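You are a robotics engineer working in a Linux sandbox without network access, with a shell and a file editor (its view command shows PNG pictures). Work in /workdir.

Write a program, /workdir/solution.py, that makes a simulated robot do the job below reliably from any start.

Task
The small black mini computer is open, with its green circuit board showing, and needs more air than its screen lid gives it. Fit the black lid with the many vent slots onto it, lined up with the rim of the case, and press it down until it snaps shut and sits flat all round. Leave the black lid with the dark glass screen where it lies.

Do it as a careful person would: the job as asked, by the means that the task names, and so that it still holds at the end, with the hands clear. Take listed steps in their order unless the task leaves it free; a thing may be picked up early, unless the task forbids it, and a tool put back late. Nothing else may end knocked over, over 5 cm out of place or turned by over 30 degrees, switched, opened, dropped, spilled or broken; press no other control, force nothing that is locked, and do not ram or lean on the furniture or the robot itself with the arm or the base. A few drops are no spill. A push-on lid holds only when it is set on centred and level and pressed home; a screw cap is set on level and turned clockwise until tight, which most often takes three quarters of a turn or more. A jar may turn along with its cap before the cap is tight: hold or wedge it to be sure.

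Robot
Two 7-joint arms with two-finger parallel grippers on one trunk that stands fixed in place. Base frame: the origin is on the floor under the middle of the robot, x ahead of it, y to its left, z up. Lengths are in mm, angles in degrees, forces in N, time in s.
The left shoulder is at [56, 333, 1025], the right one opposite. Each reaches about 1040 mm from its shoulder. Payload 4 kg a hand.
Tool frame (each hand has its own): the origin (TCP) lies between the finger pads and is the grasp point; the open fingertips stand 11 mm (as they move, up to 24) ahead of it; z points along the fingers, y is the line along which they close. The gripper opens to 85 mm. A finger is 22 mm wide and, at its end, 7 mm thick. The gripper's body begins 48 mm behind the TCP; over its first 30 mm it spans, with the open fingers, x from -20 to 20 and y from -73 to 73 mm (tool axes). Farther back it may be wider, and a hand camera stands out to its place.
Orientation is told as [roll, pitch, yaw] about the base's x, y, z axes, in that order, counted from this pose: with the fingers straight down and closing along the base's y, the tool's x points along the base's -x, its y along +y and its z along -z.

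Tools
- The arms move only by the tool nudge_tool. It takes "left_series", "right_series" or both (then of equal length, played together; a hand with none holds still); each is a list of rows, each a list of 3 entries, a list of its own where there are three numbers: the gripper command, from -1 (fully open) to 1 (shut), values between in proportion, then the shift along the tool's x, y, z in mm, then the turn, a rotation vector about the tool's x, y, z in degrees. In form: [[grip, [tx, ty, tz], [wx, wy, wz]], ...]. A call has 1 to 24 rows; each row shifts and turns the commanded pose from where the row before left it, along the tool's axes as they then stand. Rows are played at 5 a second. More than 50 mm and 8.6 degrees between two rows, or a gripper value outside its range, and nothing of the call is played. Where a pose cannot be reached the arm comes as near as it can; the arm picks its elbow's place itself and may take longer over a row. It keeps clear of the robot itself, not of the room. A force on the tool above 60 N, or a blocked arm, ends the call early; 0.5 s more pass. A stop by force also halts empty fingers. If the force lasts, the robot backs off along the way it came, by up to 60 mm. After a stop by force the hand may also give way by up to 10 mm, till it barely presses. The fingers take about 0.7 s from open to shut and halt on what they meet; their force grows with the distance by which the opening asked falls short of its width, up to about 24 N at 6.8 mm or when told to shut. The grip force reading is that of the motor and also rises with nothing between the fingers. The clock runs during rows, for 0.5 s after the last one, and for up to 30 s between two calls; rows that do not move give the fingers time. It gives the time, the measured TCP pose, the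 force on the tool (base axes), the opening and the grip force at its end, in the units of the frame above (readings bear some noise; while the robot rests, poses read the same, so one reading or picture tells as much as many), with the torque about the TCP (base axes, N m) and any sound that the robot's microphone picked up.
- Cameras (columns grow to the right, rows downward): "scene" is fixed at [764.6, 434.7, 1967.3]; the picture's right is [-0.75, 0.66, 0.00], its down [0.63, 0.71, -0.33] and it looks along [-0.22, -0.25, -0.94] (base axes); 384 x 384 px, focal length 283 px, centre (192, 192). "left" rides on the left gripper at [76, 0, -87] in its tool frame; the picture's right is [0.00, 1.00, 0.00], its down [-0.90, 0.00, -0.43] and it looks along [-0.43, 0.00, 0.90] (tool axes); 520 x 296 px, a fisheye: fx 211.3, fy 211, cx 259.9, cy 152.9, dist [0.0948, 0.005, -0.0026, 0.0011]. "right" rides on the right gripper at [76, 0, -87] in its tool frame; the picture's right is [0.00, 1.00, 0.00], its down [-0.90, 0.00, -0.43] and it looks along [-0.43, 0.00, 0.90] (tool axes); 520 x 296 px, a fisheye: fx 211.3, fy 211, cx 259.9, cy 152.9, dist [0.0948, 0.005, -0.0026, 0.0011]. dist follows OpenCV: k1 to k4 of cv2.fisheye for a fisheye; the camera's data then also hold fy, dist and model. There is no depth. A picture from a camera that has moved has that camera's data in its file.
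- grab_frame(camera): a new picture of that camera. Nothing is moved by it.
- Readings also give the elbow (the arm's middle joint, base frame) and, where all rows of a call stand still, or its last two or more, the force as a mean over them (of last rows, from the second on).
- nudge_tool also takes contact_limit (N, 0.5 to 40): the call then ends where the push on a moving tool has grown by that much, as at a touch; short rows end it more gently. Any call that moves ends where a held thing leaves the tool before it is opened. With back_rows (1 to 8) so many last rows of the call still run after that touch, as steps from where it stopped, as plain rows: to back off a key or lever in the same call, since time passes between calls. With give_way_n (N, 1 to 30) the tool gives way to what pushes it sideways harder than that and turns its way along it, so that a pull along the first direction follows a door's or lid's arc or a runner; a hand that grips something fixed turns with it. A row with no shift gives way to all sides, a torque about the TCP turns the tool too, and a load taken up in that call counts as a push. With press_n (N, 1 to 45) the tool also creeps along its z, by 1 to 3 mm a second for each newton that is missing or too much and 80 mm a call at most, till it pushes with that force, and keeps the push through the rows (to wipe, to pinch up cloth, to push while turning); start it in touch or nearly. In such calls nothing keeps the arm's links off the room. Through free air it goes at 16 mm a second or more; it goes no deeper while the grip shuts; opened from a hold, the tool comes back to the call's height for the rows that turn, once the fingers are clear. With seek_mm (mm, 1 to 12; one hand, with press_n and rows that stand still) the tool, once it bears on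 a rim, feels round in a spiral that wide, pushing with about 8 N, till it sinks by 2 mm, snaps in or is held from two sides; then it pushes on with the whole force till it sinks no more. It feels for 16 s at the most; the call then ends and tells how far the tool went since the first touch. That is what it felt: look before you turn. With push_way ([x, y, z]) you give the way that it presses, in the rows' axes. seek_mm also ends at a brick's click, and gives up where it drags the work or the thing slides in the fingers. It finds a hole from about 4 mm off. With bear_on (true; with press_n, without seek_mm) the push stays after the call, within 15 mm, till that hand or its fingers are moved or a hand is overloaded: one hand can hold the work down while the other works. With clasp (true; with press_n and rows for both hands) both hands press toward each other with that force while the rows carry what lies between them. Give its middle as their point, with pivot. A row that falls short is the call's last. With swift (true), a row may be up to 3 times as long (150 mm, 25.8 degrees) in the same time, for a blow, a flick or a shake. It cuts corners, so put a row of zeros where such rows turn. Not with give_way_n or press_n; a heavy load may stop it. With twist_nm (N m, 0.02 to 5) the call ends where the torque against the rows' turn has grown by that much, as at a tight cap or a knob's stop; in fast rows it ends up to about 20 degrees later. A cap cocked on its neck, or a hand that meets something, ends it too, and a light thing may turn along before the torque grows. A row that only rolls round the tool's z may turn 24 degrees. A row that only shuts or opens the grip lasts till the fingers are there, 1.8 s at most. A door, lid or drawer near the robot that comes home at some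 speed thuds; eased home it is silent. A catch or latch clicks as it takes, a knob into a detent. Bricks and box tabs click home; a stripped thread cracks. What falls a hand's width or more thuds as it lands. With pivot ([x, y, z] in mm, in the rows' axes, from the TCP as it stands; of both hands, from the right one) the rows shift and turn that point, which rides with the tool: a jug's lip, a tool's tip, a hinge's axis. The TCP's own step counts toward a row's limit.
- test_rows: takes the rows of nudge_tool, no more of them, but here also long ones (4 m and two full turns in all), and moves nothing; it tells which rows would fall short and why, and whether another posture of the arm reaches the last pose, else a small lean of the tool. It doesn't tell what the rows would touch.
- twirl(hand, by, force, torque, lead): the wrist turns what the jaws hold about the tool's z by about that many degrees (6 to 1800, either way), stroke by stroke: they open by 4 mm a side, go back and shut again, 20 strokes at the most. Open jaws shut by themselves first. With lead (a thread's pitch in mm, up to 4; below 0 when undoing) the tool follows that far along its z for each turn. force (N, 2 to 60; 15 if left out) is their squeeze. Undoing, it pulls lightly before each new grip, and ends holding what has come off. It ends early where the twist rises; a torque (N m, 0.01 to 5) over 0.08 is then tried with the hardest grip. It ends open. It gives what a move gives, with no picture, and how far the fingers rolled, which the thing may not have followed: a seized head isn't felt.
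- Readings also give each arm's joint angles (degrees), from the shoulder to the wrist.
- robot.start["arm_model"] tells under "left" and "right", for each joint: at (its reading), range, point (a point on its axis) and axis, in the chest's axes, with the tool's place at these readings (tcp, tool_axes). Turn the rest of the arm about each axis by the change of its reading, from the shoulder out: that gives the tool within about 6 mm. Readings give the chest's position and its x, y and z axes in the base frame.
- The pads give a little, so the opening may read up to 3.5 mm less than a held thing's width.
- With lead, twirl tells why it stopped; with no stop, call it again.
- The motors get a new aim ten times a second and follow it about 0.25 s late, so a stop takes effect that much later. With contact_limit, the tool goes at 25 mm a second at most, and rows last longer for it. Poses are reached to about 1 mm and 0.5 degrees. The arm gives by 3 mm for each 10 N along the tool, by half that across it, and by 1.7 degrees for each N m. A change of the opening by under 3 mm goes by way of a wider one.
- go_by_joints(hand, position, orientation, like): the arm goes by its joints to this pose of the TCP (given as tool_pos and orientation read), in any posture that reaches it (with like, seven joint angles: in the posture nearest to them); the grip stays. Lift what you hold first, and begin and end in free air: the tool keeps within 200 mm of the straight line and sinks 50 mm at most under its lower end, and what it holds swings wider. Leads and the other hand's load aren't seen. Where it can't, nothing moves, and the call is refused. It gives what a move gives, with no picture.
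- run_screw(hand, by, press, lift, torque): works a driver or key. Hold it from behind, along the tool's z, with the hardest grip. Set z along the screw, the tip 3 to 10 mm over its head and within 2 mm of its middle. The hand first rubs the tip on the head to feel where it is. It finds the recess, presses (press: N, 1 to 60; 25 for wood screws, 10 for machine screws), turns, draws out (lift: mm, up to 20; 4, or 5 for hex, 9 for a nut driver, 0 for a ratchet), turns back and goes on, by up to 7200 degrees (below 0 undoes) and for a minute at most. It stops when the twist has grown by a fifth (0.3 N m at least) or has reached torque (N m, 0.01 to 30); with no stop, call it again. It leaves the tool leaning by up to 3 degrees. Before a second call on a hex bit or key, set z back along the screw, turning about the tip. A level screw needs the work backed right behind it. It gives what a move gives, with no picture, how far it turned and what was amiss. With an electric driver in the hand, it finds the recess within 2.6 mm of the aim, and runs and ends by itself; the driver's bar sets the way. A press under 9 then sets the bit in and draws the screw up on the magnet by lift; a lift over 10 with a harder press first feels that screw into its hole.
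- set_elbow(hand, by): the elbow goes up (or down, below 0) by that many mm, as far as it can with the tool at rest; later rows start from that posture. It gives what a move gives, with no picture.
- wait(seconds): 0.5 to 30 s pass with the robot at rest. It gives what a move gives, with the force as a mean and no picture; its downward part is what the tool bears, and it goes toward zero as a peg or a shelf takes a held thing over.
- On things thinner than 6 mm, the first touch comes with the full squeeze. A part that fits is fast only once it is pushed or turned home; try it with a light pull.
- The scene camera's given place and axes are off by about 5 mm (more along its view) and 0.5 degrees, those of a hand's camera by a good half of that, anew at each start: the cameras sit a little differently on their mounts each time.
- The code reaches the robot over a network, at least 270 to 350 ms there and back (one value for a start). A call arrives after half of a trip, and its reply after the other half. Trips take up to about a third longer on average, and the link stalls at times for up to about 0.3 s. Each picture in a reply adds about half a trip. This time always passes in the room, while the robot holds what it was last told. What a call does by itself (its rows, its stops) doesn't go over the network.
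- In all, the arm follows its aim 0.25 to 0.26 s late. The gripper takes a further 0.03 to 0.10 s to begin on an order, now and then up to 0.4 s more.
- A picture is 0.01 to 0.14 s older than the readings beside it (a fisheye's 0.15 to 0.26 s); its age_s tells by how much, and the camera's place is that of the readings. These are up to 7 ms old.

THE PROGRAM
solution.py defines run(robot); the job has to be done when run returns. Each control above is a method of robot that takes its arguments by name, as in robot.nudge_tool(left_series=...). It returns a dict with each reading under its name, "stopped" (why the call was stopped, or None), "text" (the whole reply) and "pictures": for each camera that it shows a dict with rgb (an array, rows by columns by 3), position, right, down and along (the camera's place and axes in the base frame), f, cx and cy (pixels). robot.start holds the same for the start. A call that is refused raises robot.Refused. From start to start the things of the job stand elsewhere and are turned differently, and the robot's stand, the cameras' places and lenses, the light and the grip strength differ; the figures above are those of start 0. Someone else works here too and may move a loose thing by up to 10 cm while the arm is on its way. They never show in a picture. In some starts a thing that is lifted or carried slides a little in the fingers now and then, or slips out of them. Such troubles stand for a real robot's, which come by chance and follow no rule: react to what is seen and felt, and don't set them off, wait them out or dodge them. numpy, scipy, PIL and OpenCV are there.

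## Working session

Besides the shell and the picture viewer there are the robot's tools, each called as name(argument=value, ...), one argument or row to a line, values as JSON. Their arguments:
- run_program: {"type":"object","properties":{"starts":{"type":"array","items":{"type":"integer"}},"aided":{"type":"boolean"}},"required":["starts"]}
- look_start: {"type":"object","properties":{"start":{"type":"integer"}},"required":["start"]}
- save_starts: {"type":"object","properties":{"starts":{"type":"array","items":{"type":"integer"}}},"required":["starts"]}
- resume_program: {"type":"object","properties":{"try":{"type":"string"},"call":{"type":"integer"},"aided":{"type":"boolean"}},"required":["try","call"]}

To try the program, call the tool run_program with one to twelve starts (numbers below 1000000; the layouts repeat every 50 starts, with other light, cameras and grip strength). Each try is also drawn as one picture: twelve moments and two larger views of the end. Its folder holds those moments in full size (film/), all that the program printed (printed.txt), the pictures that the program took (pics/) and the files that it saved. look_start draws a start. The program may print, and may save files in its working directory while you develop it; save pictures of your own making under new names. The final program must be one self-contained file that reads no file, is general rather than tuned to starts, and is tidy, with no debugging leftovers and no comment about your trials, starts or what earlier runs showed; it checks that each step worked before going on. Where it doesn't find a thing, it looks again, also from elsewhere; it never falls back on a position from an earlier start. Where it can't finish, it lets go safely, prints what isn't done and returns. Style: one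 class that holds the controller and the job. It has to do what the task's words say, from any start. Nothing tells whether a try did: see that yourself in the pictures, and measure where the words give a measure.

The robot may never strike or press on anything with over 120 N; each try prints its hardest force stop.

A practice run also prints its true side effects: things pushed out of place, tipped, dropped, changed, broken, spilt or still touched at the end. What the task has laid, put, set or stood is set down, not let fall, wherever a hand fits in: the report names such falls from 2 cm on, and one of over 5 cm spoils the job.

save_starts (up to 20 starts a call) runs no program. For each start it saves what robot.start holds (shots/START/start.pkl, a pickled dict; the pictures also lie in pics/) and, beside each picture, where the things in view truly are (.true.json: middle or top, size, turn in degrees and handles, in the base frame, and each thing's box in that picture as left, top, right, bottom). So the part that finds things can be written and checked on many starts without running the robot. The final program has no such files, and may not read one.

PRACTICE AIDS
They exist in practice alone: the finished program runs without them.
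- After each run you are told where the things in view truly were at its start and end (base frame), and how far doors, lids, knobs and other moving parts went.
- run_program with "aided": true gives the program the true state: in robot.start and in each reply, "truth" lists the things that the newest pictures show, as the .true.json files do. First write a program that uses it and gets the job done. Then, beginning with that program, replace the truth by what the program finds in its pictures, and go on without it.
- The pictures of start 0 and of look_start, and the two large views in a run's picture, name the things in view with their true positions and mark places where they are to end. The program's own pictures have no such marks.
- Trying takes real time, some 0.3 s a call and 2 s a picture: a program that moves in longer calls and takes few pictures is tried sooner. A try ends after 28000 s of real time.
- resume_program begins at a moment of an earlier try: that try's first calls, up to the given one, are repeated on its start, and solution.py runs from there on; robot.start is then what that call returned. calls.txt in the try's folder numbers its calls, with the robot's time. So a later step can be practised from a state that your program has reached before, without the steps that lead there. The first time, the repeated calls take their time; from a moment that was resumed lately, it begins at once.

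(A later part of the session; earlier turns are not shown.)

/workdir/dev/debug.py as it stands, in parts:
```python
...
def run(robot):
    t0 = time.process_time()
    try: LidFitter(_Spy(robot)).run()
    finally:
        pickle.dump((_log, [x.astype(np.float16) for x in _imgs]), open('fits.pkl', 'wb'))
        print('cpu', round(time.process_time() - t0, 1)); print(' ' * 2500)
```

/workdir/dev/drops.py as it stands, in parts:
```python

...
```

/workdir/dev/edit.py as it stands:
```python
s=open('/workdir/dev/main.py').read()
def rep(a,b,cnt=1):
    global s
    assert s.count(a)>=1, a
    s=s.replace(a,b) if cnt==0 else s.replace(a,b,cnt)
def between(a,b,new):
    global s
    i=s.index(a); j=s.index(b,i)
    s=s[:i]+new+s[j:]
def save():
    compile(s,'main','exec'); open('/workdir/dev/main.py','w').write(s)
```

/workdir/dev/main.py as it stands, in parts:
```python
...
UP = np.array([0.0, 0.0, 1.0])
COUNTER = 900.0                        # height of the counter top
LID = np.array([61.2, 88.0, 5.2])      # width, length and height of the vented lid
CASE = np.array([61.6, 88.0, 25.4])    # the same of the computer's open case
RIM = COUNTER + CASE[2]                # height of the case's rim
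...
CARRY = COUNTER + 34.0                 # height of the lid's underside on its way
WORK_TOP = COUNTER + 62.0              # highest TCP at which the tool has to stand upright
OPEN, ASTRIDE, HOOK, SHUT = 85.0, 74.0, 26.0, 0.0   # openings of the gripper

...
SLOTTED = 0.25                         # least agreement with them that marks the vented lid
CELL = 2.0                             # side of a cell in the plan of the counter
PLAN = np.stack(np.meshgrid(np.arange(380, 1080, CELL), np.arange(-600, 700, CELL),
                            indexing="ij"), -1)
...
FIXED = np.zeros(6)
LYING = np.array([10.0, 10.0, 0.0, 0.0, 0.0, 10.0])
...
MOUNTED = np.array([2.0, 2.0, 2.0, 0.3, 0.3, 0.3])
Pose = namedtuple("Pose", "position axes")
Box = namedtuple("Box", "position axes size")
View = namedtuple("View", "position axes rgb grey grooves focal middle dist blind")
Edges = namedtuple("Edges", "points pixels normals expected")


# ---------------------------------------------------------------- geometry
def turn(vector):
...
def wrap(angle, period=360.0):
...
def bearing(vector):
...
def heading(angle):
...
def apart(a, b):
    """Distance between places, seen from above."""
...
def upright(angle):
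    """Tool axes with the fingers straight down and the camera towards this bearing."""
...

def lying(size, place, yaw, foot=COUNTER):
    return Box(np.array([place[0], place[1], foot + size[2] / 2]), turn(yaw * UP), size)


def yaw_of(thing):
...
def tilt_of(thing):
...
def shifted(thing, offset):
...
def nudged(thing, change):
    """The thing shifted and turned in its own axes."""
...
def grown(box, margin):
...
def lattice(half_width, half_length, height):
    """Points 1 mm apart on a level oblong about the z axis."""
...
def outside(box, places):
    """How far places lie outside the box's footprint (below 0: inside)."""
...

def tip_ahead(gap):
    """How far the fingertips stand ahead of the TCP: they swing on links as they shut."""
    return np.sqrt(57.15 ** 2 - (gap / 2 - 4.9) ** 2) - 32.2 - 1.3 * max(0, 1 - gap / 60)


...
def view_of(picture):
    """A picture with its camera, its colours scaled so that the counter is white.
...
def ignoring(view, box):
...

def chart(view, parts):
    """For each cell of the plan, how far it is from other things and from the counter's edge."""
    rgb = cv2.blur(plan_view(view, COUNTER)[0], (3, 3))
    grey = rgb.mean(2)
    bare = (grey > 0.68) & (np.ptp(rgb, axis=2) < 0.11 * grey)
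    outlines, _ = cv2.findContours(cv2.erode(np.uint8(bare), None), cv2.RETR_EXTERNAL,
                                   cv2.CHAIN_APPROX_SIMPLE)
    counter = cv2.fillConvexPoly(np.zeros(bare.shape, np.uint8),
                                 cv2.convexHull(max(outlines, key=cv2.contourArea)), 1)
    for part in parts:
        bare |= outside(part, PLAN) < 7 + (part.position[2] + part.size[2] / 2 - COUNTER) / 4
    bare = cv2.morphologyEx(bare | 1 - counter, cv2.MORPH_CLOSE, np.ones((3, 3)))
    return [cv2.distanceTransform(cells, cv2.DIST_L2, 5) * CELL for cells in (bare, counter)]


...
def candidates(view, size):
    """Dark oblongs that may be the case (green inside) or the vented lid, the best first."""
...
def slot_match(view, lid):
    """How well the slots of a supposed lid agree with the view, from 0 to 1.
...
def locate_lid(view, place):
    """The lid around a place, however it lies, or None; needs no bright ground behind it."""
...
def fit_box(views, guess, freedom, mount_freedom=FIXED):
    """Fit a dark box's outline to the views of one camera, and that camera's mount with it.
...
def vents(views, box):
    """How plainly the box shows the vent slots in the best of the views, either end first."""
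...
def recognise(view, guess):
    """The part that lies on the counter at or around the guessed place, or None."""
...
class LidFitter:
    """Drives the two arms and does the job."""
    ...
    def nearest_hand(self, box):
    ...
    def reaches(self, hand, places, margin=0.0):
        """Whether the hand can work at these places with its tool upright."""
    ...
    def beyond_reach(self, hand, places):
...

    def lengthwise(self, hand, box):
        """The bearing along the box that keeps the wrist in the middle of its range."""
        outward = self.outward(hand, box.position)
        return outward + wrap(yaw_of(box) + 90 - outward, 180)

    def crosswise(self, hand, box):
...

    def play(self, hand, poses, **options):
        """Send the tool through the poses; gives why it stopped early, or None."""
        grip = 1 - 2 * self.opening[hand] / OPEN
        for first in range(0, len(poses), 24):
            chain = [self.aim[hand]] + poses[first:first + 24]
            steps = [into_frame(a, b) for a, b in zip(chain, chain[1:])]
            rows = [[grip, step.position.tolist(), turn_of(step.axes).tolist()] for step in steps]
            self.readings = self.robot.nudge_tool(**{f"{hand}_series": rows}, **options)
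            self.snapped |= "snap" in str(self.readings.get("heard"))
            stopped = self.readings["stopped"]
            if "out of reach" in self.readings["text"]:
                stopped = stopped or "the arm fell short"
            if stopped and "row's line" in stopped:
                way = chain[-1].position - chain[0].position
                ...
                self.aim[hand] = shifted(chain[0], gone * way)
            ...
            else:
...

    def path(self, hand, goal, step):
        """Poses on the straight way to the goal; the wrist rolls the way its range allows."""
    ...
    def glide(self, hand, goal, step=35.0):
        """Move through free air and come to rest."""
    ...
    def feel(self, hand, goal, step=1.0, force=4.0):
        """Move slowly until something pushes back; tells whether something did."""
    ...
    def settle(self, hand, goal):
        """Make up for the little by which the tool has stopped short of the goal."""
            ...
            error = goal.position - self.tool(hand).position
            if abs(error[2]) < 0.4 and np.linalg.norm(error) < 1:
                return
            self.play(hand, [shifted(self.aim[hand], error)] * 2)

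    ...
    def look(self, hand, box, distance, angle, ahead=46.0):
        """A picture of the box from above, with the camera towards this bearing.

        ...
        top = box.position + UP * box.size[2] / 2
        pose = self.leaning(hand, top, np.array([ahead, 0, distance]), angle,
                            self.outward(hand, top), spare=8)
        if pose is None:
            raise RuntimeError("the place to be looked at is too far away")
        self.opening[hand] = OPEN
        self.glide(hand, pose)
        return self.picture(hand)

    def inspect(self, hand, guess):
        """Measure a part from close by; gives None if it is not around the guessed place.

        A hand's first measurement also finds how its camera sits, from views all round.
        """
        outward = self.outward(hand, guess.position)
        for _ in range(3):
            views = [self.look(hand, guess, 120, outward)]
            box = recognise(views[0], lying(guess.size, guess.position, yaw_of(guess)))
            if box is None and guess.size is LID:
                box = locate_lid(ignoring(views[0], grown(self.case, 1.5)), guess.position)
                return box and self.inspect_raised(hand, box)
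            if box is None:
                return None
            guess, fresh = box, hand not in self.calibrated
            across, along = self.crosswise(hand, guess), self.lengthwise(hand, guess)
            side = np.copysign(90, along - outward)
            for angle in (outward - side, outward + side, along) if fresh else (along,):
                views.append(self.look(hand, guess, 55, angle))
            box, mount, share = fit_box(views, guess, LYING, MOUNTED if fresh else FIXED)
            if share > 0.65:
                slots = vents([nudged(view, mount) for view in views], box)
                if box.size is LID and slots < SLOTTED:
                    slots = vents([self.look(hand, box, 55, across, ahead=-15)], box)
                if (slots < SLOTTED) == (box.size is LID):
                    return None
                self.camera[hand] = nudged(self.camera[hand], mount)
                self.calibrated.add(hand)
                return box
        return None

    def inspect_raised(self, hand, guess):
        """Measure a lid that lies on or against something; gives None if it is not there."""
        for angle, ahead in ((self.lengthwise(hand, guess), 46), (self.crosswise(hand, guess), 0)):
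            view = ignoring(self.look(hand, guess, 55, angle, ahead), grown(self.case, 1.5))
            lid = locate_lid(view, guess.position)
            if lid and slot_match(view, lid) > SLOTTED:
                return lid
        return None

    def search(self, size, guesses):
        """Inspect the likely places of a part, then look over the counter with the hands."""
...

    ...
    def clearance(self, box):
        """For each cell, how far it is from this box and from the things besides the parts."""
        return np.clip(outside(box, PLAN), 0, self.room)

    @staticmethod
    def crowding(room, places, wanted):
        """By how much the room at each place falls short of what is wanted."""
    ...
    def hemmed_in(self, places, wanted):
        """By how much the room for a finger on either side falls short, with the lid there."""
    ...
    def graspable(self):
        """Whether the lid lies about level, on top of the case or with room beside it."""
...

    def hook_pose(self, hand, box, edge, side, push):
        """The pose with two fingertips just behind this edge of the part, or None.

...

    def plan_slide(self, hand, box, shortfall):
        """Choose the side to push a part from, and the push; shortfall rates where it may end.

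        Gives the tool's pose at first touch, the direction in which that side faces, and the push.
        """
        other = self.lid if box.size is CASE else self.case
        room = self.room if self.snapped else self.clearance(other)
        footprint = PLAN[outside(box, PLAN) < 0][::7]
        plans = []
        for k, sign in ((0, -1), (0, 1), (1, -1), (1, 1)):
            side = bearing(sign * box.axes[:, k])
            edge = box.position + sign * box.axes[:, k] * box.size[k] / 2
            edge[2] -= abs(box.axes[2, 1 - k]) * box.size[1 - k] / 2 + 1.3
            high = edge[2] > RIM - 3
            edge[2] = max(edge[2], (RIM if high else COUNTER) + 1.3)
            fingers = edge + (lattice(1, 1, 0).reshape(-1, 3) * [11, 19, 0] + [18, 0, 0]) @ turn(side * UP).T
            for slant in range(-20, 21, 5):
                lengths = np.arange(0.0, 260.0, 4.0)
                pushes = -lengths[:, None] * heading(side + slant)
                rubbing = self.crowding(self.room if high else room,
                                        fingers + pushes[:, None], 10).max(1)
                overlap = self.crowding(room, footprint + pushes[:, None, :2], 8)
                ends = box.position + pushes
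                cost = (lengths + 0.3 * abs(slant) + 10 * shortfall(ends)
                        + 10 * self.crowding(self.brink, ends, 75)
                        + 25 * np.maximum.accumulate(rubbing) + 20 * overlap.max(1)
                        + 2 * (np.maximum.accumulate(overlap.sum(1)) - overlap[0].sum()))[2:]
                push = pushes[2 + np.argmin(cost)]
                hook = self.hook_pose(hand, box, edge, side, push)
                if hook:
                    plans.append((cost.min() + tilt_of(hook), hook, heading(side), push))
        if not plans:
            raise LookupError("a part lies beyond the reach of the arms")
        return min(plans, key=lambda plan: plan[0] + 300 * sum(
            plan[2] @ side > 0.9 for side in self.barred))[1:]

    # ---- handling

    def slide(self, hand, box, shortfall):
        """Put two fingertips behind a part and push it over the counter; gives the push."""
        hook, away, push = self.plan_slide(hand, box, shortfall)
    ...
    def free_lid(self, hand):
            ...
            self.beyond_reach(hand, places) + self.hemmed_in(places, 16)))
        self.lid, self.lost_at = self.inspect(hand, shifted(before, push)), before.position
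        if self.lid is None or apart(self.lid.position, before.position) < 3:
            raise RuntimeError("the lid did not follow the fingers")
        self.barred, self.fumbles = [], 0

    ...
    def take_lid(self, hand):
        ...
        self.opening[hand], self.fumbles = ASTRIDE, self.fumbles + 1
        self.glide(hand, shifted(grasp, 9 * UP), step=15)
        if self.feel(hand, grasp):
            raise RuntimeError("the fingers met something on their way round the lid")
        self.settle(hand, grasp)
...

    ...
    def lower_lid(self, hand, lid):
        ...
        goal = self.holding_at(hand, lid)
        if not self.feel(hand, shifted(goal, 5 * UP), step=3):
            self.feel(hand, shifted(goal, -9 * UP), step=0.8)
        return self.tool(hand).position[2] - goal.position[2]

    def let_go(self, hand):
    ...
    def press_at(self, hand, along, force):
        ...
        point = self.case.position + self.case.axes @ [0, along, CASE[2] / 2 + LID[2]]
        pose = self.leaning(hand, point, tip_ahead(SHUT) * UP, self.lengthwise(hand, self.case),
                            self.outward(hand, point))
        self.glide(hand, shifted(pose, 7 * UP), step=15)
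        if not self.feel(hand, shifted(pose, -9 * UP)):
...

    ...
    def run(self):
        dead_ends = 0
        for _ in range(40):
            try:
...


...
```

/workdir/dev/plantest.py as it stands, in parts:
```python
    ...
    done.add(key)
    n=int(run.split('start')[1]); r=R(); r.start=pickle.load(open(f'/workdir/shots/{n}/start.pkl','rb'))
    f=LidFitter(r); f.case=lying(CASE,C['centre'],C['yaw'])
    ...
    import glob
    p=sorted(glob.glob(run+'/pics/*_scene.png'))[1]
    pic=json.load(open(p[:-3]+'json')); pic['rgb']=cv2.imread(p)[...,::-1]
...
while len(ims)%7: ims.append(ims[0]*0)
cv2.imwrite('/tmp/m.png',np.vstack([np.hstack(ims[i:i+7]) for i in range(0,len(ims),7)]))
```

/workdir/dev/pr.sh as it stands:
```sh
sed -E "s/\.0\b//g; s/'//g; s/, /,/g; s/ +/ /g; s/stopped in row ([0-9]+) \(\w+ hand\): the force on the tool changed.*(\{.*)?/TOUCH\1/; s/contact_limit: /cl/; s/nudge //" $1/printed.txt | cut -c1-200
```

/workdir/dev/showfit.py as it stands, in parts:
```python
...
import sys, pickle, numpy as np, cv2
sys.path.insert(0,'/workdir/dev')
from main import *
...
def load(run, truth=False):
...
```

```bash
cd /workdir && bash dev/pr.sh runs/012_start19 | sed -n '1597,1612p;1640,1656p;1822,1842p' | cut -c1-150 | grep -v 'vents\|^INSPECT\|^SURVEY'
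```

```text
 fit624 locate L[681.1 -21.8 915.9] yaw -98.8 tilt 25.1 match 0.56
 inspect_raised -> L[681.1 -21.8 915.9] yaw -98.8 tilt 25.1
 inspect -> L[681.1 -21.8 915.9] yaw -98.8 tilt 25.1
SLIDE right L[681.1 -21.8 915.9] yaw -98.8 tilt 25.1
 #694 1820.5 r [742.8,-31.7,972.1] [0,12.9,170.6] F[0.4,-0.1,0.7] gap 26.2 
 #695 1824.1 r {cl4} [743.6,-32,932.5] [0,12.9,170.6] F[-0.1,0,0.1] gap 26.2 
 #696 1826.2 r {cl4} [742.9,-31.7,926.8] [0,12.9,170.6] F[0.2,-0.1,-0.3] gap 26.2 
 #697 1831.8 r {cl10} [661.6,10.4,927.3] [0,13,170.6] F[-0.1,-0.4,-0.4] gap 26.2 
 #698 1833.9 r {cl10} [640.3,21.5,926.4] [0,12.9,170.6] F[0.6,0,0.3] gap 26.2 
 #699 1835.2 r [643.4,21,926.9] [0.1,12.9,170.6] F[-1.3,-0.1,-0.4] gap 26.2 
 #700 1837.6 r [643.8,21.2,970.3] [0,12.9,170.6] F[-0.3,0.2,-0.8] gap 26.2 
 slide -> [-94.2 52.8 -0. ]
 #701 1840.3 r [550.5,3.4,1039.8] [0.1,-0.1,-145.7] F[0.1,0.4,-0.8] gap 85.6 
 #702 pic right TRUE b [622,-78,913] 116 t0 [900,925] TRUE v [593,-26,915] -64 t25 [900,930]
 fit625 x1 L[589.4 28.8 902.6] yaw -98.8 tilt 0 share 0.19 
 #711 pic right TRUE b [622,-78,913] 116 t0 [900,925] TRUE v [593,-26,915] -64 t25 [900,930]
 fit638 locate L[592.6 -25.6 915.6] yaw -63.7 tilt 24.1 match 0.60
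 inspect_raised -> L[592.6 -25.6 915.6] yaw -63.7 tilt 24.1
 inspect -> L[592.6 -25.6 915.6] yaw -63.7 tilt 24.1
SLIDE right L[592.6 -25.6 915.6] yaw -63.7 tilt 24.1
 #712 1886 r [647.7,3.5,971.2] [0,-0.1,-153.6] F[-0.4,0.1,0.3] gap 26.1 
 #713 1889.7 r {cl4} [649.5,3.1,930.9] [0,-0.1,-153.6] F[-0.2,0,-0.7] gap 26.1 
 #714 1891.7 r {cl4} [650.1,3.3,926] [0,-0.1,-153.6] F[0.4,-0.6,0] gap 26.1 
 #715 1894.8 r {cl10} [609.8,-4.8,924.9] [0,-0.1,-153.6] F[-0.7,-0.2,0] gap 26.1 
 #716 1896 r [612.7,-3.6,925.7] [0,-0.1,-153.6] F[-0.4,-0.3,-0.5] gap 26.1 
 #717 1898.5 r [612.3,-2.9,970.8] [0,0,-153.6] F[0.3,0,0.7] gap 26.1 
 slide -> [-31.8 -3.5 -0. ]
 #718 1900.3 r [519.8,-53.6,1036.8] [0.1,0,-148.9] F[-0.1,-0.1,0.2] gap 85.2 
 #719 pic right TRUE b [622,-78,913] 116 t0 [900,925] TRUE v [562,-33,902] -64 t0 [900,905]
 fit639 x1 L[562.7 -33.2 902.6] yaw -63.7 tilt 0 share 1.09 
 #720 1902.5 r [519.8,-54,960.3] [0.1,0,-153.7] F[-0.4,-0.6,-0.5] gap 85.2 
 fit666 x1 C[621.5 -77.4 912.7] yaw 116 tilt 0 share 1.02 
 #811 2073.2 r [580.7,-96.1,981.2] [-0.1,-0.3,-154.2] F[0,0.2,-0.5] gap 84.8 
 #812 pic right TRUE b [622,-78,913] 116 t0 [900,925] TRUE v [648,12,902] -64 t0 [900,905]
 fit667 x2 C[621.5 -77.6 912.7] yaw 116.2 tilt 0 share 1.01 
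 inspect -> C[621.5 -77.6 912.7] yaw 116.2 tilt 0
 #813 2075.4 r [609.5,-11.8,1024.8] [-0.1,-0.1,-149.7] F[0,-0.5,0] gap 84.8 
 #814 pic right TRUE b [622,-78,913] 116 t0 [900,925] TRUE v [648,12,902] -64 t0 [900,905]
 fit668 x1 L[648.6 11.6 902.6] yaw 115.8 tilt 0 share 0.96 
 #815 2077.5 r [607.7,-8.4,959.6] [-0.1,-0.2,-153.8] F[0,-0.8,-0.8] gap 84.8 
 #816 pic right TRUE b [622,-78,913] 116 t0 [900,925] TRUE v [648,12,902] -64 t0 [900,905]
 fit669 x2 L[648.4 11.5 902.6] yaw 115.8 tilt 0 share 0.97 
 inspect -> L[648.4 11.5 902.6] yaw 115.8 tilt 0
TAKE_LID right
 #817 2079.9 r [650.5,10,937.8] [0.8,0.3,-154.4] F[-0.6,-2.1,10.2] gap 75.4 
 #818 2082 r {cl4} [649.1,11.3,932.7] [0.1,0.2,-154.2] F[0,1.2,2.4] gap 74.7 TOUCH6
Setback: the fingers met something on their way round the lid.
 #819 2084.1 r [647.8,12.2,964.1] [-0.1,0,-154.2] F[-1.2,-0.2,0.2] gap 74 
```

```bash
cd /workdir/dev && cat > /tmp/e1.py <<'EOF'
import sys; sys.path.insert(0,'/workdir/dev')
from edit import *
rep('''def chart(view, parts):
''','''def depth_in(region):
    """How far each cell of the plan lies inside the region (below 0: outside)."""
    return CELL * (cv2.distanceTransform(region, cv2.DIST_L2, 5)
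                   - cv2.distanceTransform(1 - region, cv2.DIST_L2, 5))


def chart(view, parts):
''')
rep('''    return [cv2.distanceTransform(cells, cv2.DIST_L2, 5) * CELL for cells in (bare, counter)]
''','''    return depth_in(bare), depth_in(counter)
''')
rep('''        return np.clip(outside(box, PLAN), 0, self.room)
''','''        return np.minimum(outside(box, PLAN), self.room)
''')
rep('''            if abs(error[2]) < 0.4 and np.linalg.norm(error) < 1:
''','''            if np.linalg.norm(error) < 0.9:
''')
between('''    def inspect(self, hand, guess):''','''    def search(self, size, guesses):''','''    def inspect(self, hand, guess):
        """Measure a part from close by; gives None if it is not around the guessed place."""
        for _ in range(2):
            overview = self.look(hand, guess, 120, self.outward(hand, guess.position))
            rough = recognise(overview, lying(guess.size, guess.position, yaw_of(guess)))
            box = rough and self.inspect_lying(hand, rough, overview)
            if box is None and guess.size is LID:
                box = locate_lid(ignoring(overview, grown(self.case, 1.5)), guess.position)
                box = box and self.inspect_raised(hand, box)
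            if box or rough is None:
                return box
            guess = rough
        return None

    def inspect_lying(self, hand, guess, overview):
        """Measure a part that lies flat on the counter; gives None if the views do not agree.

        A hand's first measurement also finds how its camera sits, from views all round.
        """
        fresh = hand not in self.calibrated
        outward, along = self.outward(hand, guess.position), self.lengthwise(hand, guess)
        side = np.copysign(90, along - outward)
        angles = (outward - side, outward + side, along) if fresh else (along,)
        views = [overview] + [self.look(hand, guess, 55, angle) for angle in angles]
        box, mount, share = fit_box(views, guess, LYING, MOUNTED if fresh else FIXED)
        if share < (0.65 if box.size is CASE else 0.85):
            return None
        slots = vents([nudged(view, mount) for view in views], box)
        if box.size is LID and slots < SLOTTED:
            slots = vents([self.look(hand, box, 55, self.crosswise(hand, box), ahead=-15)], box)
        if (slots < SLOTTED) == (box.size is LID):
            return None
        self.camera[hand] = nudged(self.camera[hand], mount)
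        self.calibrated.add(hand)
        return box

    def inspect_raised(self, hand, guess):
        """Measure a lid that may lie on or against something; gives None if it is not there."""
        for angle, ahead in ((self.lengthwise(hand, guess), 46), (self.crosswise(hand, guess), 0)):
            view = ignoring(self.look(hand, guess, 55, angle, ahead), grown(self.case, 1.5))
            lid = locate_lid(view, guess.position)
            if lid and slot_match(view, lid) > SLOTTED:
                grounded = tilt_of(lid) < 4 and lid.position[2] < COUNTER + 6
                return lying(LID, lid.position, yaw_of(lid)) if grounded else lid
        return None

''')
between('''    def plan_slide(self, hand, box, shortfall):''','''    # ---- handling''','''    def plan_slide(self, hand, box, shortfall):
        """Choose the first of up to three straight pushes; shortfall rates where they may end.

        Gives the tool's pose at first touch, the direction in which that side faces, and the push.
        """
        def squeeze(room, points):
            return self.crowding(room, points[:, :2] + shifts[..., None, :2], 8).max(-1)

        count, step = 50, 4.0
        shifts = step * lattice(count, count, 0) @ turn(yaw_of(box) * UP).T
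        other = self.lid if box.size is CASE else self.case
        room = self.room if self.snapped else self.clearance(other)
        body = (squeeze(room, PLAN[outside(box, PLAN) < 0][::7])
                + squeeze(self.brink / 3 - 17, box.position[None]))
        lack = shortfall(box.position + shifts)
        to_go = 10 * lack * (1 + lack) + 40 * body

        # Each side's costs are turned so that its push runs up the first index.
        edges, setups, travels = [pushing_edge(box, quarter) for quarter in range(4)], [], []
        for quarter, (edge, side) in enumerate(edges):
            tips = lattice(1, 1, 0).reshape(-1, 3) * [11, 19, 0] + [18, 0, 0]
            fingers = squeeze(self.room if edge[2] > RIM else room, edge + tips @ turn(side * UP).T)
            setups.append(np.rot90(80 + 20 * fingers ** 2 + self.beyond_reach(hand, edge + shifts) / 2
                                   + 2000 * sum(heading(side) @ way > 0.9 for way in self.barred),
                                   -quarter))
            travels.append(step * np.rot90(1 + (body ** 2 + fingers ** 2) / 16, -quarter).cumsum(0))
        for _ in range(2):
            to_go = np.min([to_go] + [
                np.rot90(setup - travel + np.minimum.accumulate(
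                    (travel + np.rot90(to_go, -quarter))[::-1])[::-1], quarter)
                for quarter, (setup, travel) in enumerate(zip(setups, travels))], axis=0)

        plans = []
        for quarter, ((edge, side), setup, travel) in enumerate(zip(edges, setups, travels)):
            costs = (travel + np.rot90(to_go, -quarter))[count + 2:, count]
            push = -step * (2 + np.argmin(costs)) * heading(side)
            hook = self.hook_pose(hand, box, edge, side, push)
            if hook:
                cost = (setup - travel)[count, count] + costs.min() + tilt_of(hook)
                plans.append(((edge[2] < RIM, cost), hook, heading(side), push))
        if not plans:
            raise LookupError("a part lies beyond the reach of the arms")
        return min(plans, key=lambda plan: plan[0])[1:]

''')
rep('''def tip_ahead(gap):''','''def pushing_edge(box, quarter):
    """Where fingertips touch the box to push it along its x turned by so many quarters.

    Gives that place and the bearing in which the box's side faces there.
    """
    way = turn(90 * quarter * UP)[:, 0]
    edge = box.position - box.axes @ (way * box.size / 2) - 1.3 * UP
    floor = RIM if edge[2] > RIM - 1.5 else COUNTER
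    edge[2] = max(edge[2] - 20 * abs(box.axes[2] @ np.cross(way, UP)), floor + 1.3)
    return edge, bearing(-box.axes @ way)


def tip_ahead(gap):''')
rep('''        self.lid, self.lost_at = self.inspect(hand, shifted(before, push)), before.position
        if self.lid is None or apart(self.lid.position, before.position) < 3:
''','''        if apart(before.position, self.case.position) < 110:
            case = self.inspect(hand, self.case) or self.case
            self.case, self.displaced = case, self.displaced + case.position - self.case.position
        self.lid, self.lost_at = self.inspect(hand, shifted(before, push)), before.position
        if self.lid is None or apart(self.lid.position, before.position) < 3:
''')
rep('''        self.glide(hand, shifted(grasp, 9 * UP), step=15)
        if self.feel(hand, grasp):
''','''        self.glide(hand, shifted(grasp, max(CARRY - lid.position[2], 12) * UP), step=15)
        if self.feel(hand, shifted(grasp, 7 * UP), step=3) or self.feel(hand, grasp):
''')
rep('''        if not self.feel(hand, shifted(goal, 5 * UP), step=3):
            self.feel(hand, shifted(goal, -9 * UP), step=0.8)
''','''        if not self.feel(hand, shifted(goal, 5 * UP), step=3):
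            self.settle(hand, shifted(goal, 5 * UP))
            self.feel(hand, shifted(self.aim[hand], -14 * UP), step=0.8)
''')
save()
EOF
python3 /tmp/e1.py
cat > plansim.py <<'EOF'
"""offline: ideal pushes from random fallen (flat) states, and nominal pulls"""
import sys,time; sys.path.insert(0,'/workdir/dev')
from showfit import *
import json, glob
np.set_printoptions(precision=0,suppress=True)
class R: pass
rng=np.random.default_rng(int(sys.argv[1])); ims=[]
for run in sys.argv[2:]:
    n=int(run.split('start')[1])%50; r=R(); r.start=pickle.load(open(f'/workdir/shots/{n}/start.pkl','rb'))
    p=sorted(glob.glob(run+'/pics/*_scene.png'))[1]
    pic=json.load(open(p[:-3]+'json')); pic['rgb']=cv2.imread(p)[...,::-1]
    sc=view_of(pic); f=LidFitter(r); f.case=candidates(sc,CASE)[0]; f.lid=candidates(sc,LID)[0]
    f.room,f.brink=chart(sc,[f.case,f.lid])
    h=f.nearest_hand(f.case); pulls=[]
    while not f.reaches(h,f.case.position) and len(pulls)<4:
        push=f.plan_slide(h,f.case,lambda p:f.beyond_reach(h,p))[2]; pulls.append(push[:2]); f.case=shifted(f.case,push)
    print(n,'case pulls',pulls)
    for k in range(4):
        d=heading(rng.uniform(0,360)); f.lid=lying(LID,f.case.position+60*d,yaw_of(f.case)+rng.choice([0,rng.uniform(-30,30)]))
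        while outside(f.case,PLAN[outside(f.lid,PLAN)<0]).min()<1: f.lid=shifted(f.lid,d*2)
        im=np.repeat(((f.room>0)*155+(f.brink>0)*100).astype(np.uint8)[...,None],3,2)
        im[outside(f.case,PLAN)<0]=(0,120,0); first=f.lid; out=[]; t=time.time()
        for _ in range(6):
            h=f.nearest_hand(f.lid)
            if f.graspable() and f.reaches(h,f.lid.position): break
            hook,away,push=f.plan_slide(h,f.lid,lambda p:f.beyond_reach(h,p)+f.hemmed_in(p,16))
            tip=hook.position+hook.axes[:,2]*tip_ahead(HOOK)+6*away
            im[outside(Box(tip,turn(yaw_of(hook)*UP),np.array([22,40,1])),PLAN)<0]=(0,60*len(out),255)
            f.lid=shifted(f.lid,push); out.append(round(np.linalg.norm(push)))
            im[np.abs(outside(f.lid,PLAN))<1]=(255,150,150)
        im[np.abs(outside(first,PLAN))<1.5]=(255,0,0); im[np.abs(outside(f.lid,PLAN))<1.5]=(255,0,255)
        print('  ',len(ims),out,round((time.time()-t)/max(len(out),1),1))
        i,j=((f.case.position[:2]-PLAN[0,0])/2).astype(int); im=np.pad(im,((90,90),(90,90),(0,0)))
        ims.append(np.pad(im[i:i+180,j:j+180][::-1,::-1],((1,1),(1,1),(0,0))))
while len(ims)%8: ims.append(ims[0]*0)
cv2.imwrite('/tmp/m.png',np.vstack([np.hstack(ims[i:i+8]) for i in range(0,len(ims),8)]))
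EOF
cd /workdir; time python3 dev/plansim.py 1 runs/010_start{1,10,19,2,3,5,6,9} | paste -sd' ' | sed 's/  */ /g' | fold -w 200
```

```text
1 case pulls [array([-38., -22.])] 0 [64] 0.2 1 [32, 200, 8] 0.2 2 [] 0.0 3 [84] 0.2 10 case pulls [array([-11., -4.])] 4 [56] 0.2 5 [76] 0.2 6 [48] 0.2Traceback (most recent call last):
  File "/workdir/dev/plansim.py", line 28, in <module>
    im[outside(Box(tip,turn(yaw_of(hook)*UP),np.array([22,40,1])),PLAN)<0]=(0,60*len(out),255)
    ~~^^^^^^^^^^^^^^^^^^^^^^^^^^^^^^^^^^^^^^^^^^^^^^^^^^^^^^^^^^^^^^^^^^^^
OverflowError: Python integer 300 out of bounds for uint8

real	0m6.905s
user	0m6.658s
sys	0m0.370s
```

View /tmp/m.png

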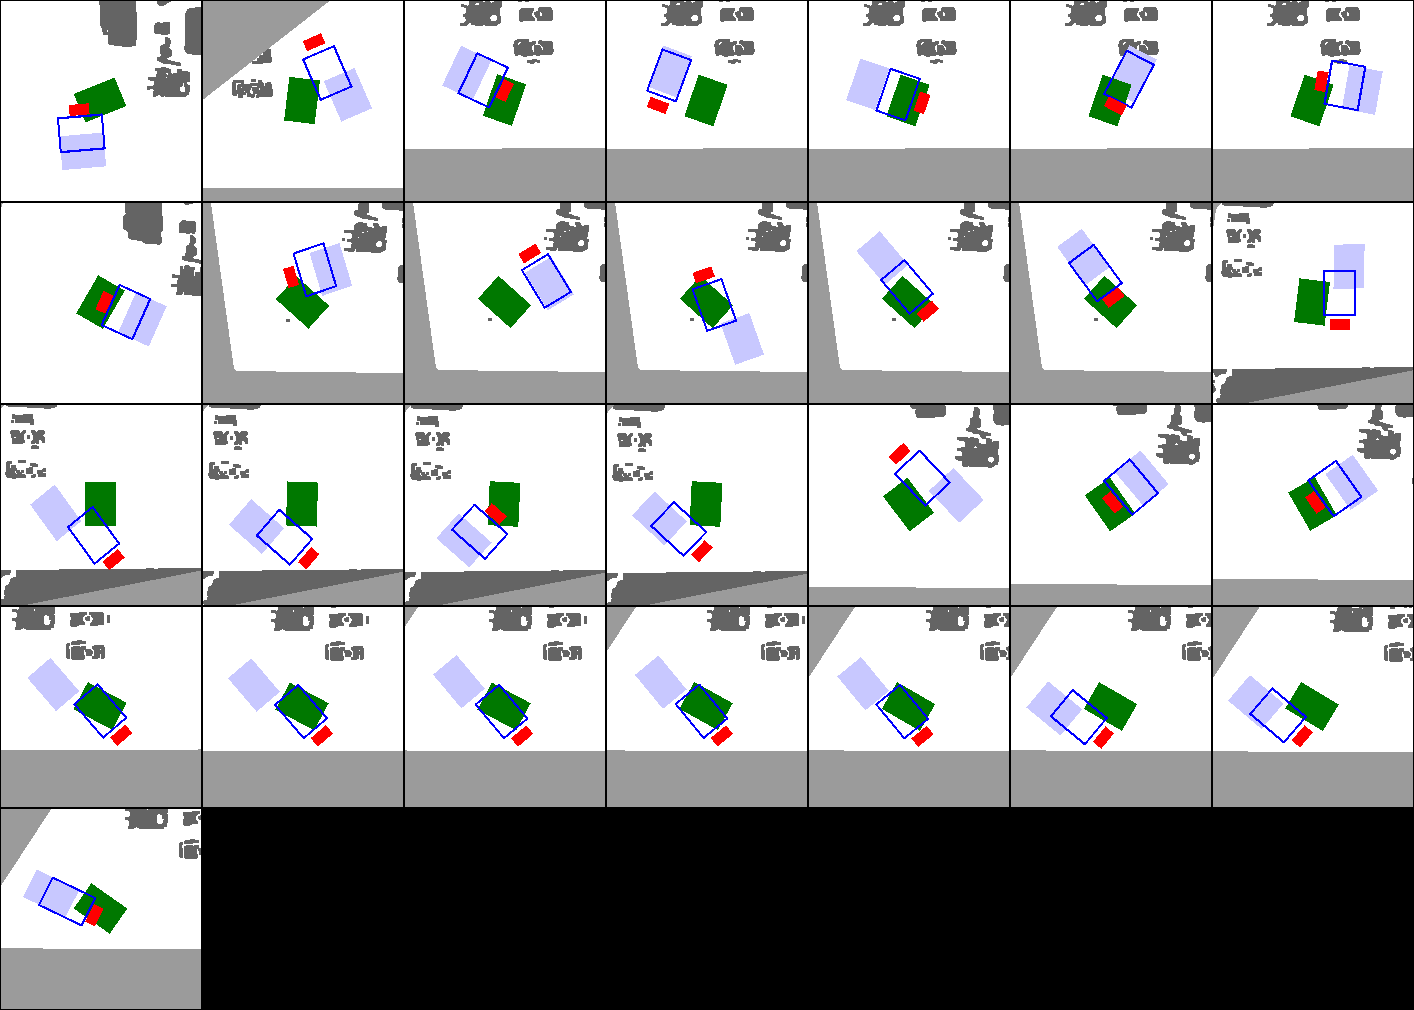

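```bash
cd /workdir && sed -i 's/60\*len(out)/50*len(out)/' dev/plansim.py && cat > /tmp/e2.py <<'EOF'
import sys; sys.path.insert(0,'/workdir/dev')
from edit import *
rep('''    return depth_in(bare), depth_in(counter)
''','''    return depth_in(cv2.morphologyEx(bare, cv2.MORPH_OPEN, np.ones((9, 9)))), depth_in(counter)
''')
save()
EOF
python3 /tmp/e2.py; time python3 dev/plansim.py 1 runs/010_start{1,10,19,2,3,5,6,9} | paste -sd' ' | sed 's/  */ /g' | fold -w 200
```

```text
1 case pulls [array([-38., -22.])] 0 [64] 0.2 1 [32, 200, 8] 0.2 2 [] 0.0 3 [84] 0.2 10 case pulls [array([-11., -4.])] 4 [8] 0.2 5 [28] 0.2 6 [48] 0.2 7 [8, 8, 8, 20, 8, 8] 0.2 19 case pulls [] 8 [84
] 0.2 9 [68] 0.2 10 [92] 0.2 11 [96] 0.2 2 case pulls [] 12 [] 0.0 13 [168, 8, 8, 8, 8, 8] 0.2 14 [8, 108, 12] 0.2 15 [] 0.0 3 case pulls [array([-21., 12.])] 16 [84] 0.2 17 [60] 0.2 18 [] 0.0 19 [44,
 8, 8, 8, 8, 8] 0.2 5 case pulls [] 20 [] 0.0 21 [56] 0.2 22 [] 0.0 23 [88] 0.2 6 case pulls [] 24 [] 0.0 25 [36] 0.2 26 [32] 0.2 27 [28] 0.2 9 case pulls [] 28 [] 0.0 29 [88] 0.2 30 [24] 0.2 31 [8, 4
0] 0.2
real	0m23.694s
user	0m22.951s
sys	0m0.896s
```

View /tmp/m.png

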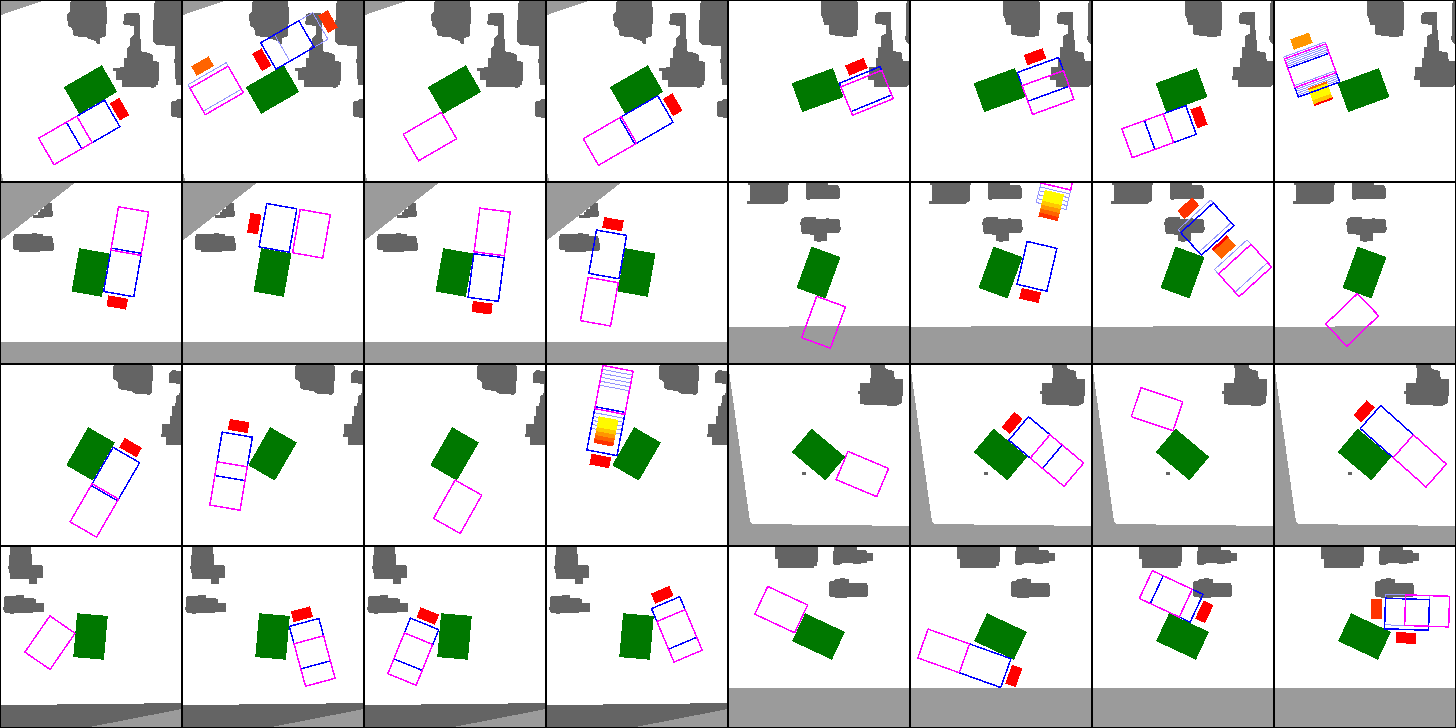

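```bash
cd /workdir && cat > /tmp/e3.py <<'EOF'
import sys; sys.path.insert(0,'/workdir/dev')
from edit import *
between('''    def lengthwise(self, hand, box):''','''    def play(self, hand, poses, **options):''','''    def facing(self, hand, place, angle):
        """This bearing or its opposite, whichever points away from the arm at that place."""
        outward = self.outward(hand, place)
        return outward + wrap(angle - outward, 180)

    def lengthwise(self, hand, box):
        return self.facing(hand, box.position, yaw_of(box) + 90)

    def crosswise(self, hand, box):
        return self.facing(hand, box.position, yaw_of(box))

    def least_lean(self, hand, points, offset, angle, towards, spare):
        """How far the fingers must slant for a point of the tool to reach each of the points."""
        leans = np.arange(MOST_LEAN + 1)
        wrists = points[..., None, :] - slanted(angle, towards, leans) @ (
            offset + self.hand_length * UP)
        fits = np.linalg.norm(wrists - self.shoulder[hand], axis=-1) <= self.arm_length - spare
        return np.where(fits.any(-1), fits.argmax(-1), 90)

    def leaning(self, hand, point, offset, angle, spare=0.0):
        """The most upright pose that brings a point of the tool to a point of the room."""
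        outward = self.outward(hand, point)
        lean = self.least_lean(hand, point, offset, angle, outward, spare)
        if lean > MOST_LEAN:
            raise RuntimeError(f"the {hand} hand cannot reach that far")
        axes = slanted(angle, outward, lean)
        return Pose(point - axes @ offset, axes)

''')
rep('''def lying(size, place, yaw, foot=COUNTER):''','''def slanted(angle, towards, lean):
    """The same axes with the fingers slanting by so much towards another bearing."""
    return turn(np.multiply.outer(lean, np.cross(heading(towards), UP))) @ upright(angle)


def lying(size, place, yaw, foot=COUNTER):''')
rep('''OPEN, ASTRIDE, HOOK''','''MOST_LEAN = 45                         # farthest that the fingers are slanted to gain reach
OPEN, ASTRIDE, HOOK''')
rep('''        pose = self.leaning(hand, top, np.array([ahead, 0, distance]), angle,
                            self.outward(hand, top), spare=8)
        if pose is None:
            raise RuntimeError("the place to be looked at is too far away")
        self.opening[hand] = OPEN
        self.glide(hand, pose)
''','''        self.opening[hand] = OPEN
        self.glide(hand, self.leaning(hand, top, np.array([ahead, 0, distance]), angle, spare=8))
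''')
rep('''        pose = self.leaning(hand, point, tip_ahead(SHUT) * UP, self.lengthwise(hand, self.case),
                            self.outward(hand, point))
''','''        pose = self.leaning(hand, point, tip_ahead(SHUT) * UP, self.lengthwise(hand, self.case))
''')
between('''    def hook_pose(self, hand, box, edge, side, push):''','''    # ---- handling''','''    def plan_slide(self, hand, box, shortfall):
        """Choose the first of up to three straight pushes; shortfall rates where they may end.

        Gives the tool's pose at first touch, the direction in which that side faces, and the push.
        """
        def squeeze(room, points):
            return self.crowding(room, points[:, :2] + shifts[..., None, :2], 8).max(-1)

        def pushing(quarter):
            """One side's costs for every shift, turned so that its push runs up the first index."""
            edge, side = pushing_edge(box, quarter)
            angle = self.facing(hand, edge, side)
            leans = self.least_lean(hand, edge + shifts, corner, angle, angle, spare=22)
            tips = (lattice(1, 1, 0).reshape(-1, 3) * [11, 19, 0] + [18, 0, 0]) @ turn(side * UP).T
            strain = (squeeze(self.room if edge[2] > RIM else room, edge + tips) ** 2
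                      + 1e6 * (leans > MOST_LEAN))
            failures = sum(heading(side) @ way > 0.9 for way in self.barred)
            setup = 80 + 20 * strain + 2 * leans + 2000 * failures
            rate = step * (1 + (body ** 2 + strain) / 16)
            leans, setup, rate = (np.rot90(costs, -quarter) for costs in (leans, setup, rate))
            return Push(quarter, edge, side, leans, setup - rate.cumsum(0), rate.cumsum(0))

        count, step = 50, 4.0
        shifts = step * lattice(count, count, 0) @ turn(yaw_of(box) * UP).T
        corner = np.array([-11, 0, tip_ahead(HOOK)])
        other = self.lid if box.size is CASE else self.case
        room = self.room if self.snapped else self.clearance(other)
        body = (squeeze(room, PLAN[outside(box, PLAN) < 0][::7])
                + self.crowding(self.brink, box.position + shifts, 75) / 3)
        lack = shortfall(box.position + shifts)
        to_go = 10 * lack * (1 + lack) + 40 * body
        pushes = [pushing(quarter) for quarter in range(4)]
        for _ in range(2):
            to_go = np.min([to_go] + [cost_by_way_of(push, to_go) for push in pushes], axis=0)

        plans = []
        for push in pushes:
            costs = (push.begin[count] + push.end + np.rot90(to_go, -push.quarter))[count:, count]
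            steps = 2 + np.argmin(costs[2:])
            lean = push.leans[count:count + steps + 1, count].max()
            if lean <= MOST_LEAN:
                plans.append(((push.edge[2] < RIM, costs[steps]), push, step * steps, lean))
        if not plans:
            raise LookupError("a part lies beyond the reach of the arms")
        _, push, length, lean = min(plans, key=lambda plan: plan[0])
        angle, away = self.facing(hand, push.edge, push.side), heading(push.side)
        axes, depth = slanted(angle, angle, lean), box.position[2] + box.size[2] / 2 - push.edge[2]
        back = (depth * np.tan(np.radians(lean)) if heading(angle) @ away > 0 else
                22 * np.cos(np.radians(lean)))
        return Pose(push.edge + back * away - axes @ corner, axes), away, -length * away

''')
rep('''Edges = namedtuple("Edges", "points pixels normals expected")
''','''Edges = namedtuple("Edges", "points pixels normals expected")
Push = namedtuple("Push", "quarter edge side leans begin end")
''')
rep('''def tip_ahead(gap):''','''def cost_by_way_of(push, to_go):
    """For every shift of a part, the least cost of such a push from there and of what is left."""
    ending = push.end + np.rot90(to_go, -push.quarter)
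    return np.rot90(push.begin + np.minimum.accumulate(ending[::-1])[::-1], push.quarter)


def tip_ahead(gap):''')
save()
EOF
python3 /tmp/e3.py; time python3 dev/plansim.py 1 runs/010_start{1,10,19,2,3,5,6,9} | paste -sd' ' | sed 's/  */ /g' | fold -w 200
```

```text
1 case pulls [array([-38., -22.])] 0 [64] 0.2 1 [32, 196, 20] 0.2 2 [] 0.0 3 [84] 0.3 10 case pulls [array([-11., -4.])] 4 [8] 0.2 5 [28] 0.2 6 [48] 0.3 7 [40] 0.2 19 case pulls [] 8 [84] 0.3 9 [68] 0
.3 10 [92] 0.2 11 [96] 0.2 2 case pulls [] 12 [] 0.0 13 [100] 0.3 14 [8, 108, 12] 0.2 15 [] 0.0 3 case pulls [array([-21., 12.])] 16 [84] 0.3 17 [60] 0.3 18 [] 0.0 19 [120] 0.3 5 case pulls [] 20 [] 0
.0 21 [56] 0.3 22 [] 0.0 23 [88] 0.3 6 case pulls [] 24 [] 0.0 25 [36] 0.3 26 [32] 0.3 27 [28] 0.3 9 case pulls [] 28 [] 0.0 29 [88] 0.3 30 [24] 0.3 31 [8, 40] 0.3
real	0m21.257s
user	0m20.720s
sys	0m0.760s
```

View /tmp/m.png

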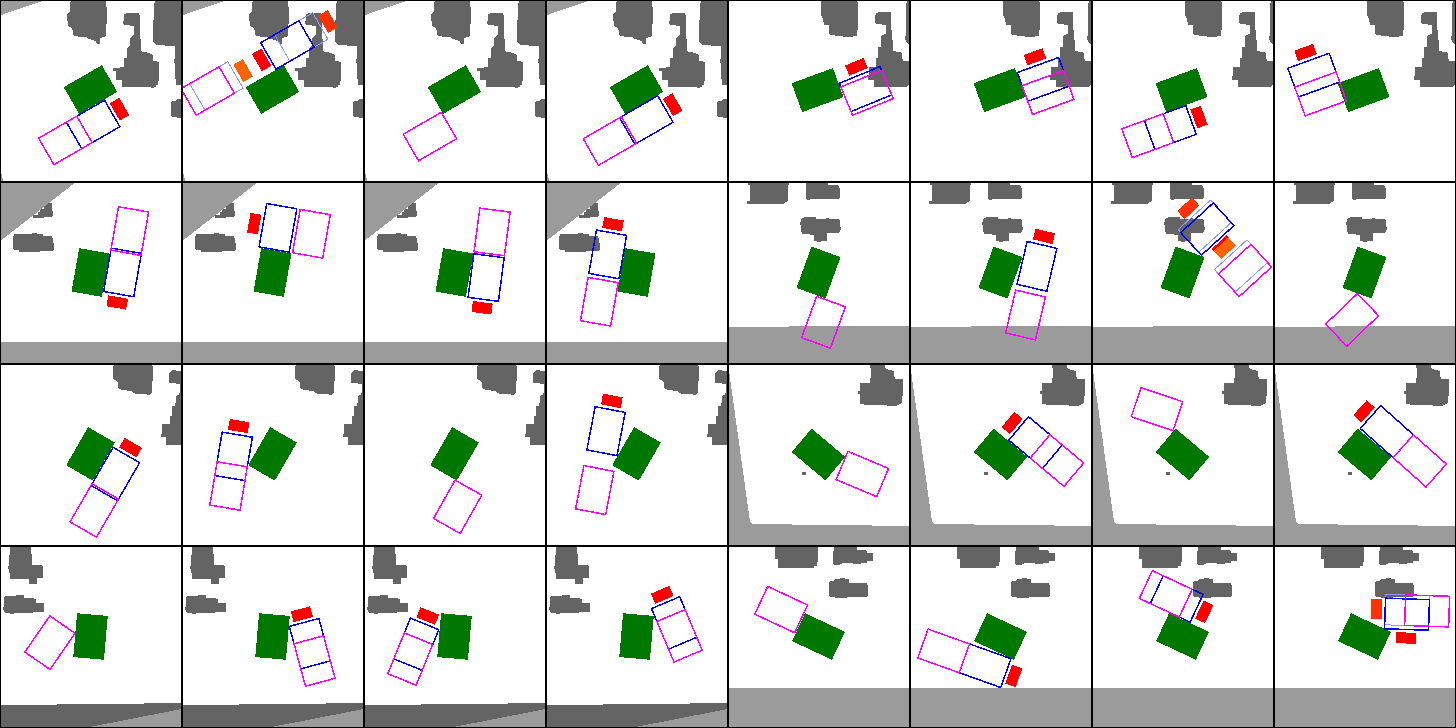

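```bash
cd /workdir && cat > /tmp/e4.py <<'EOF'
import sys; sys.path.insert(0,'/workdir/dev')
from edit import *
rep('''self.crowding(self.brink, box.position + shifts, 75) / 3)''','''self.crowding(self.brink, box.position + shifts, 70))''')
rep('''                plans.append(((push.edge[2] < RIM, costs[steps]), push, step * steps, lean))
''','''                # A lid that leans on the case is best pushed off from its high side.
                plans.append((costs[steps] - 2500 * (push.edge[2] > RIM), push, step * steps, lean))
''')
save()
EOF
python3 /tmp/e4.py; python3 dev/plansim.py 1 runs/010_start{1,10,19,2} | paste -sd' ' | sed 's/  */ /g' | fold -w 200
python3 - <<'EOF'
p='/workdir/dev/debug.py'; s=open(p).read()
s=s.replace("""    finally:
        pickle""","""    except Exception:
        import traceback; print('Traceback', traceback.format_exc()[-900:])
    finally:
        pickle""")
s=s.replace("[x.astype(np.float16) for x in _imgs]","[x.astype(np.float16) for x in _imgs[:130]]")
open(p,'w').write(s)
p='/workdir/dev/showfit.py'; s=open(p).read()
s=s.replace("        vs=[]\n","        vs=[]\n        if max(v[2] for v in views)>=len(imgs): break\n")
open(p,'w').write(s)
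EOF
rm -f runs/012_start19/fits.pkl; df -h /workdir | tail -1
cat dev/main.py dev/drops.py dev/debug.py > solution.py; sed -i 's/for _ in range(40):/for _ in range(26):/' solution.py
```

```text
1 case pulls [array([-38., -22.])] 0 [64] 0.3 1 [32, 196, 20] 0.2 2 [] 0.0 3 [84] 0.3 10 case pulls [array([-11., -4.])] 4 [8] 0.3 5 [28] 0.3 6 [48] 0.3 7 [40] 0.3 19 case pulls [] 8 [84] 0.3 9 [68] 0
.3 10 [92] 0.3 11 [96] 0.3 2 case pulls [] 12 [] 0.0 13 [60, 8, 8, 8, 8, 8] 0.2 14 [8, 108, 12] 0.2 15 [] 0.0
/dev/vda        252G  3.4G   78G   5% /
```

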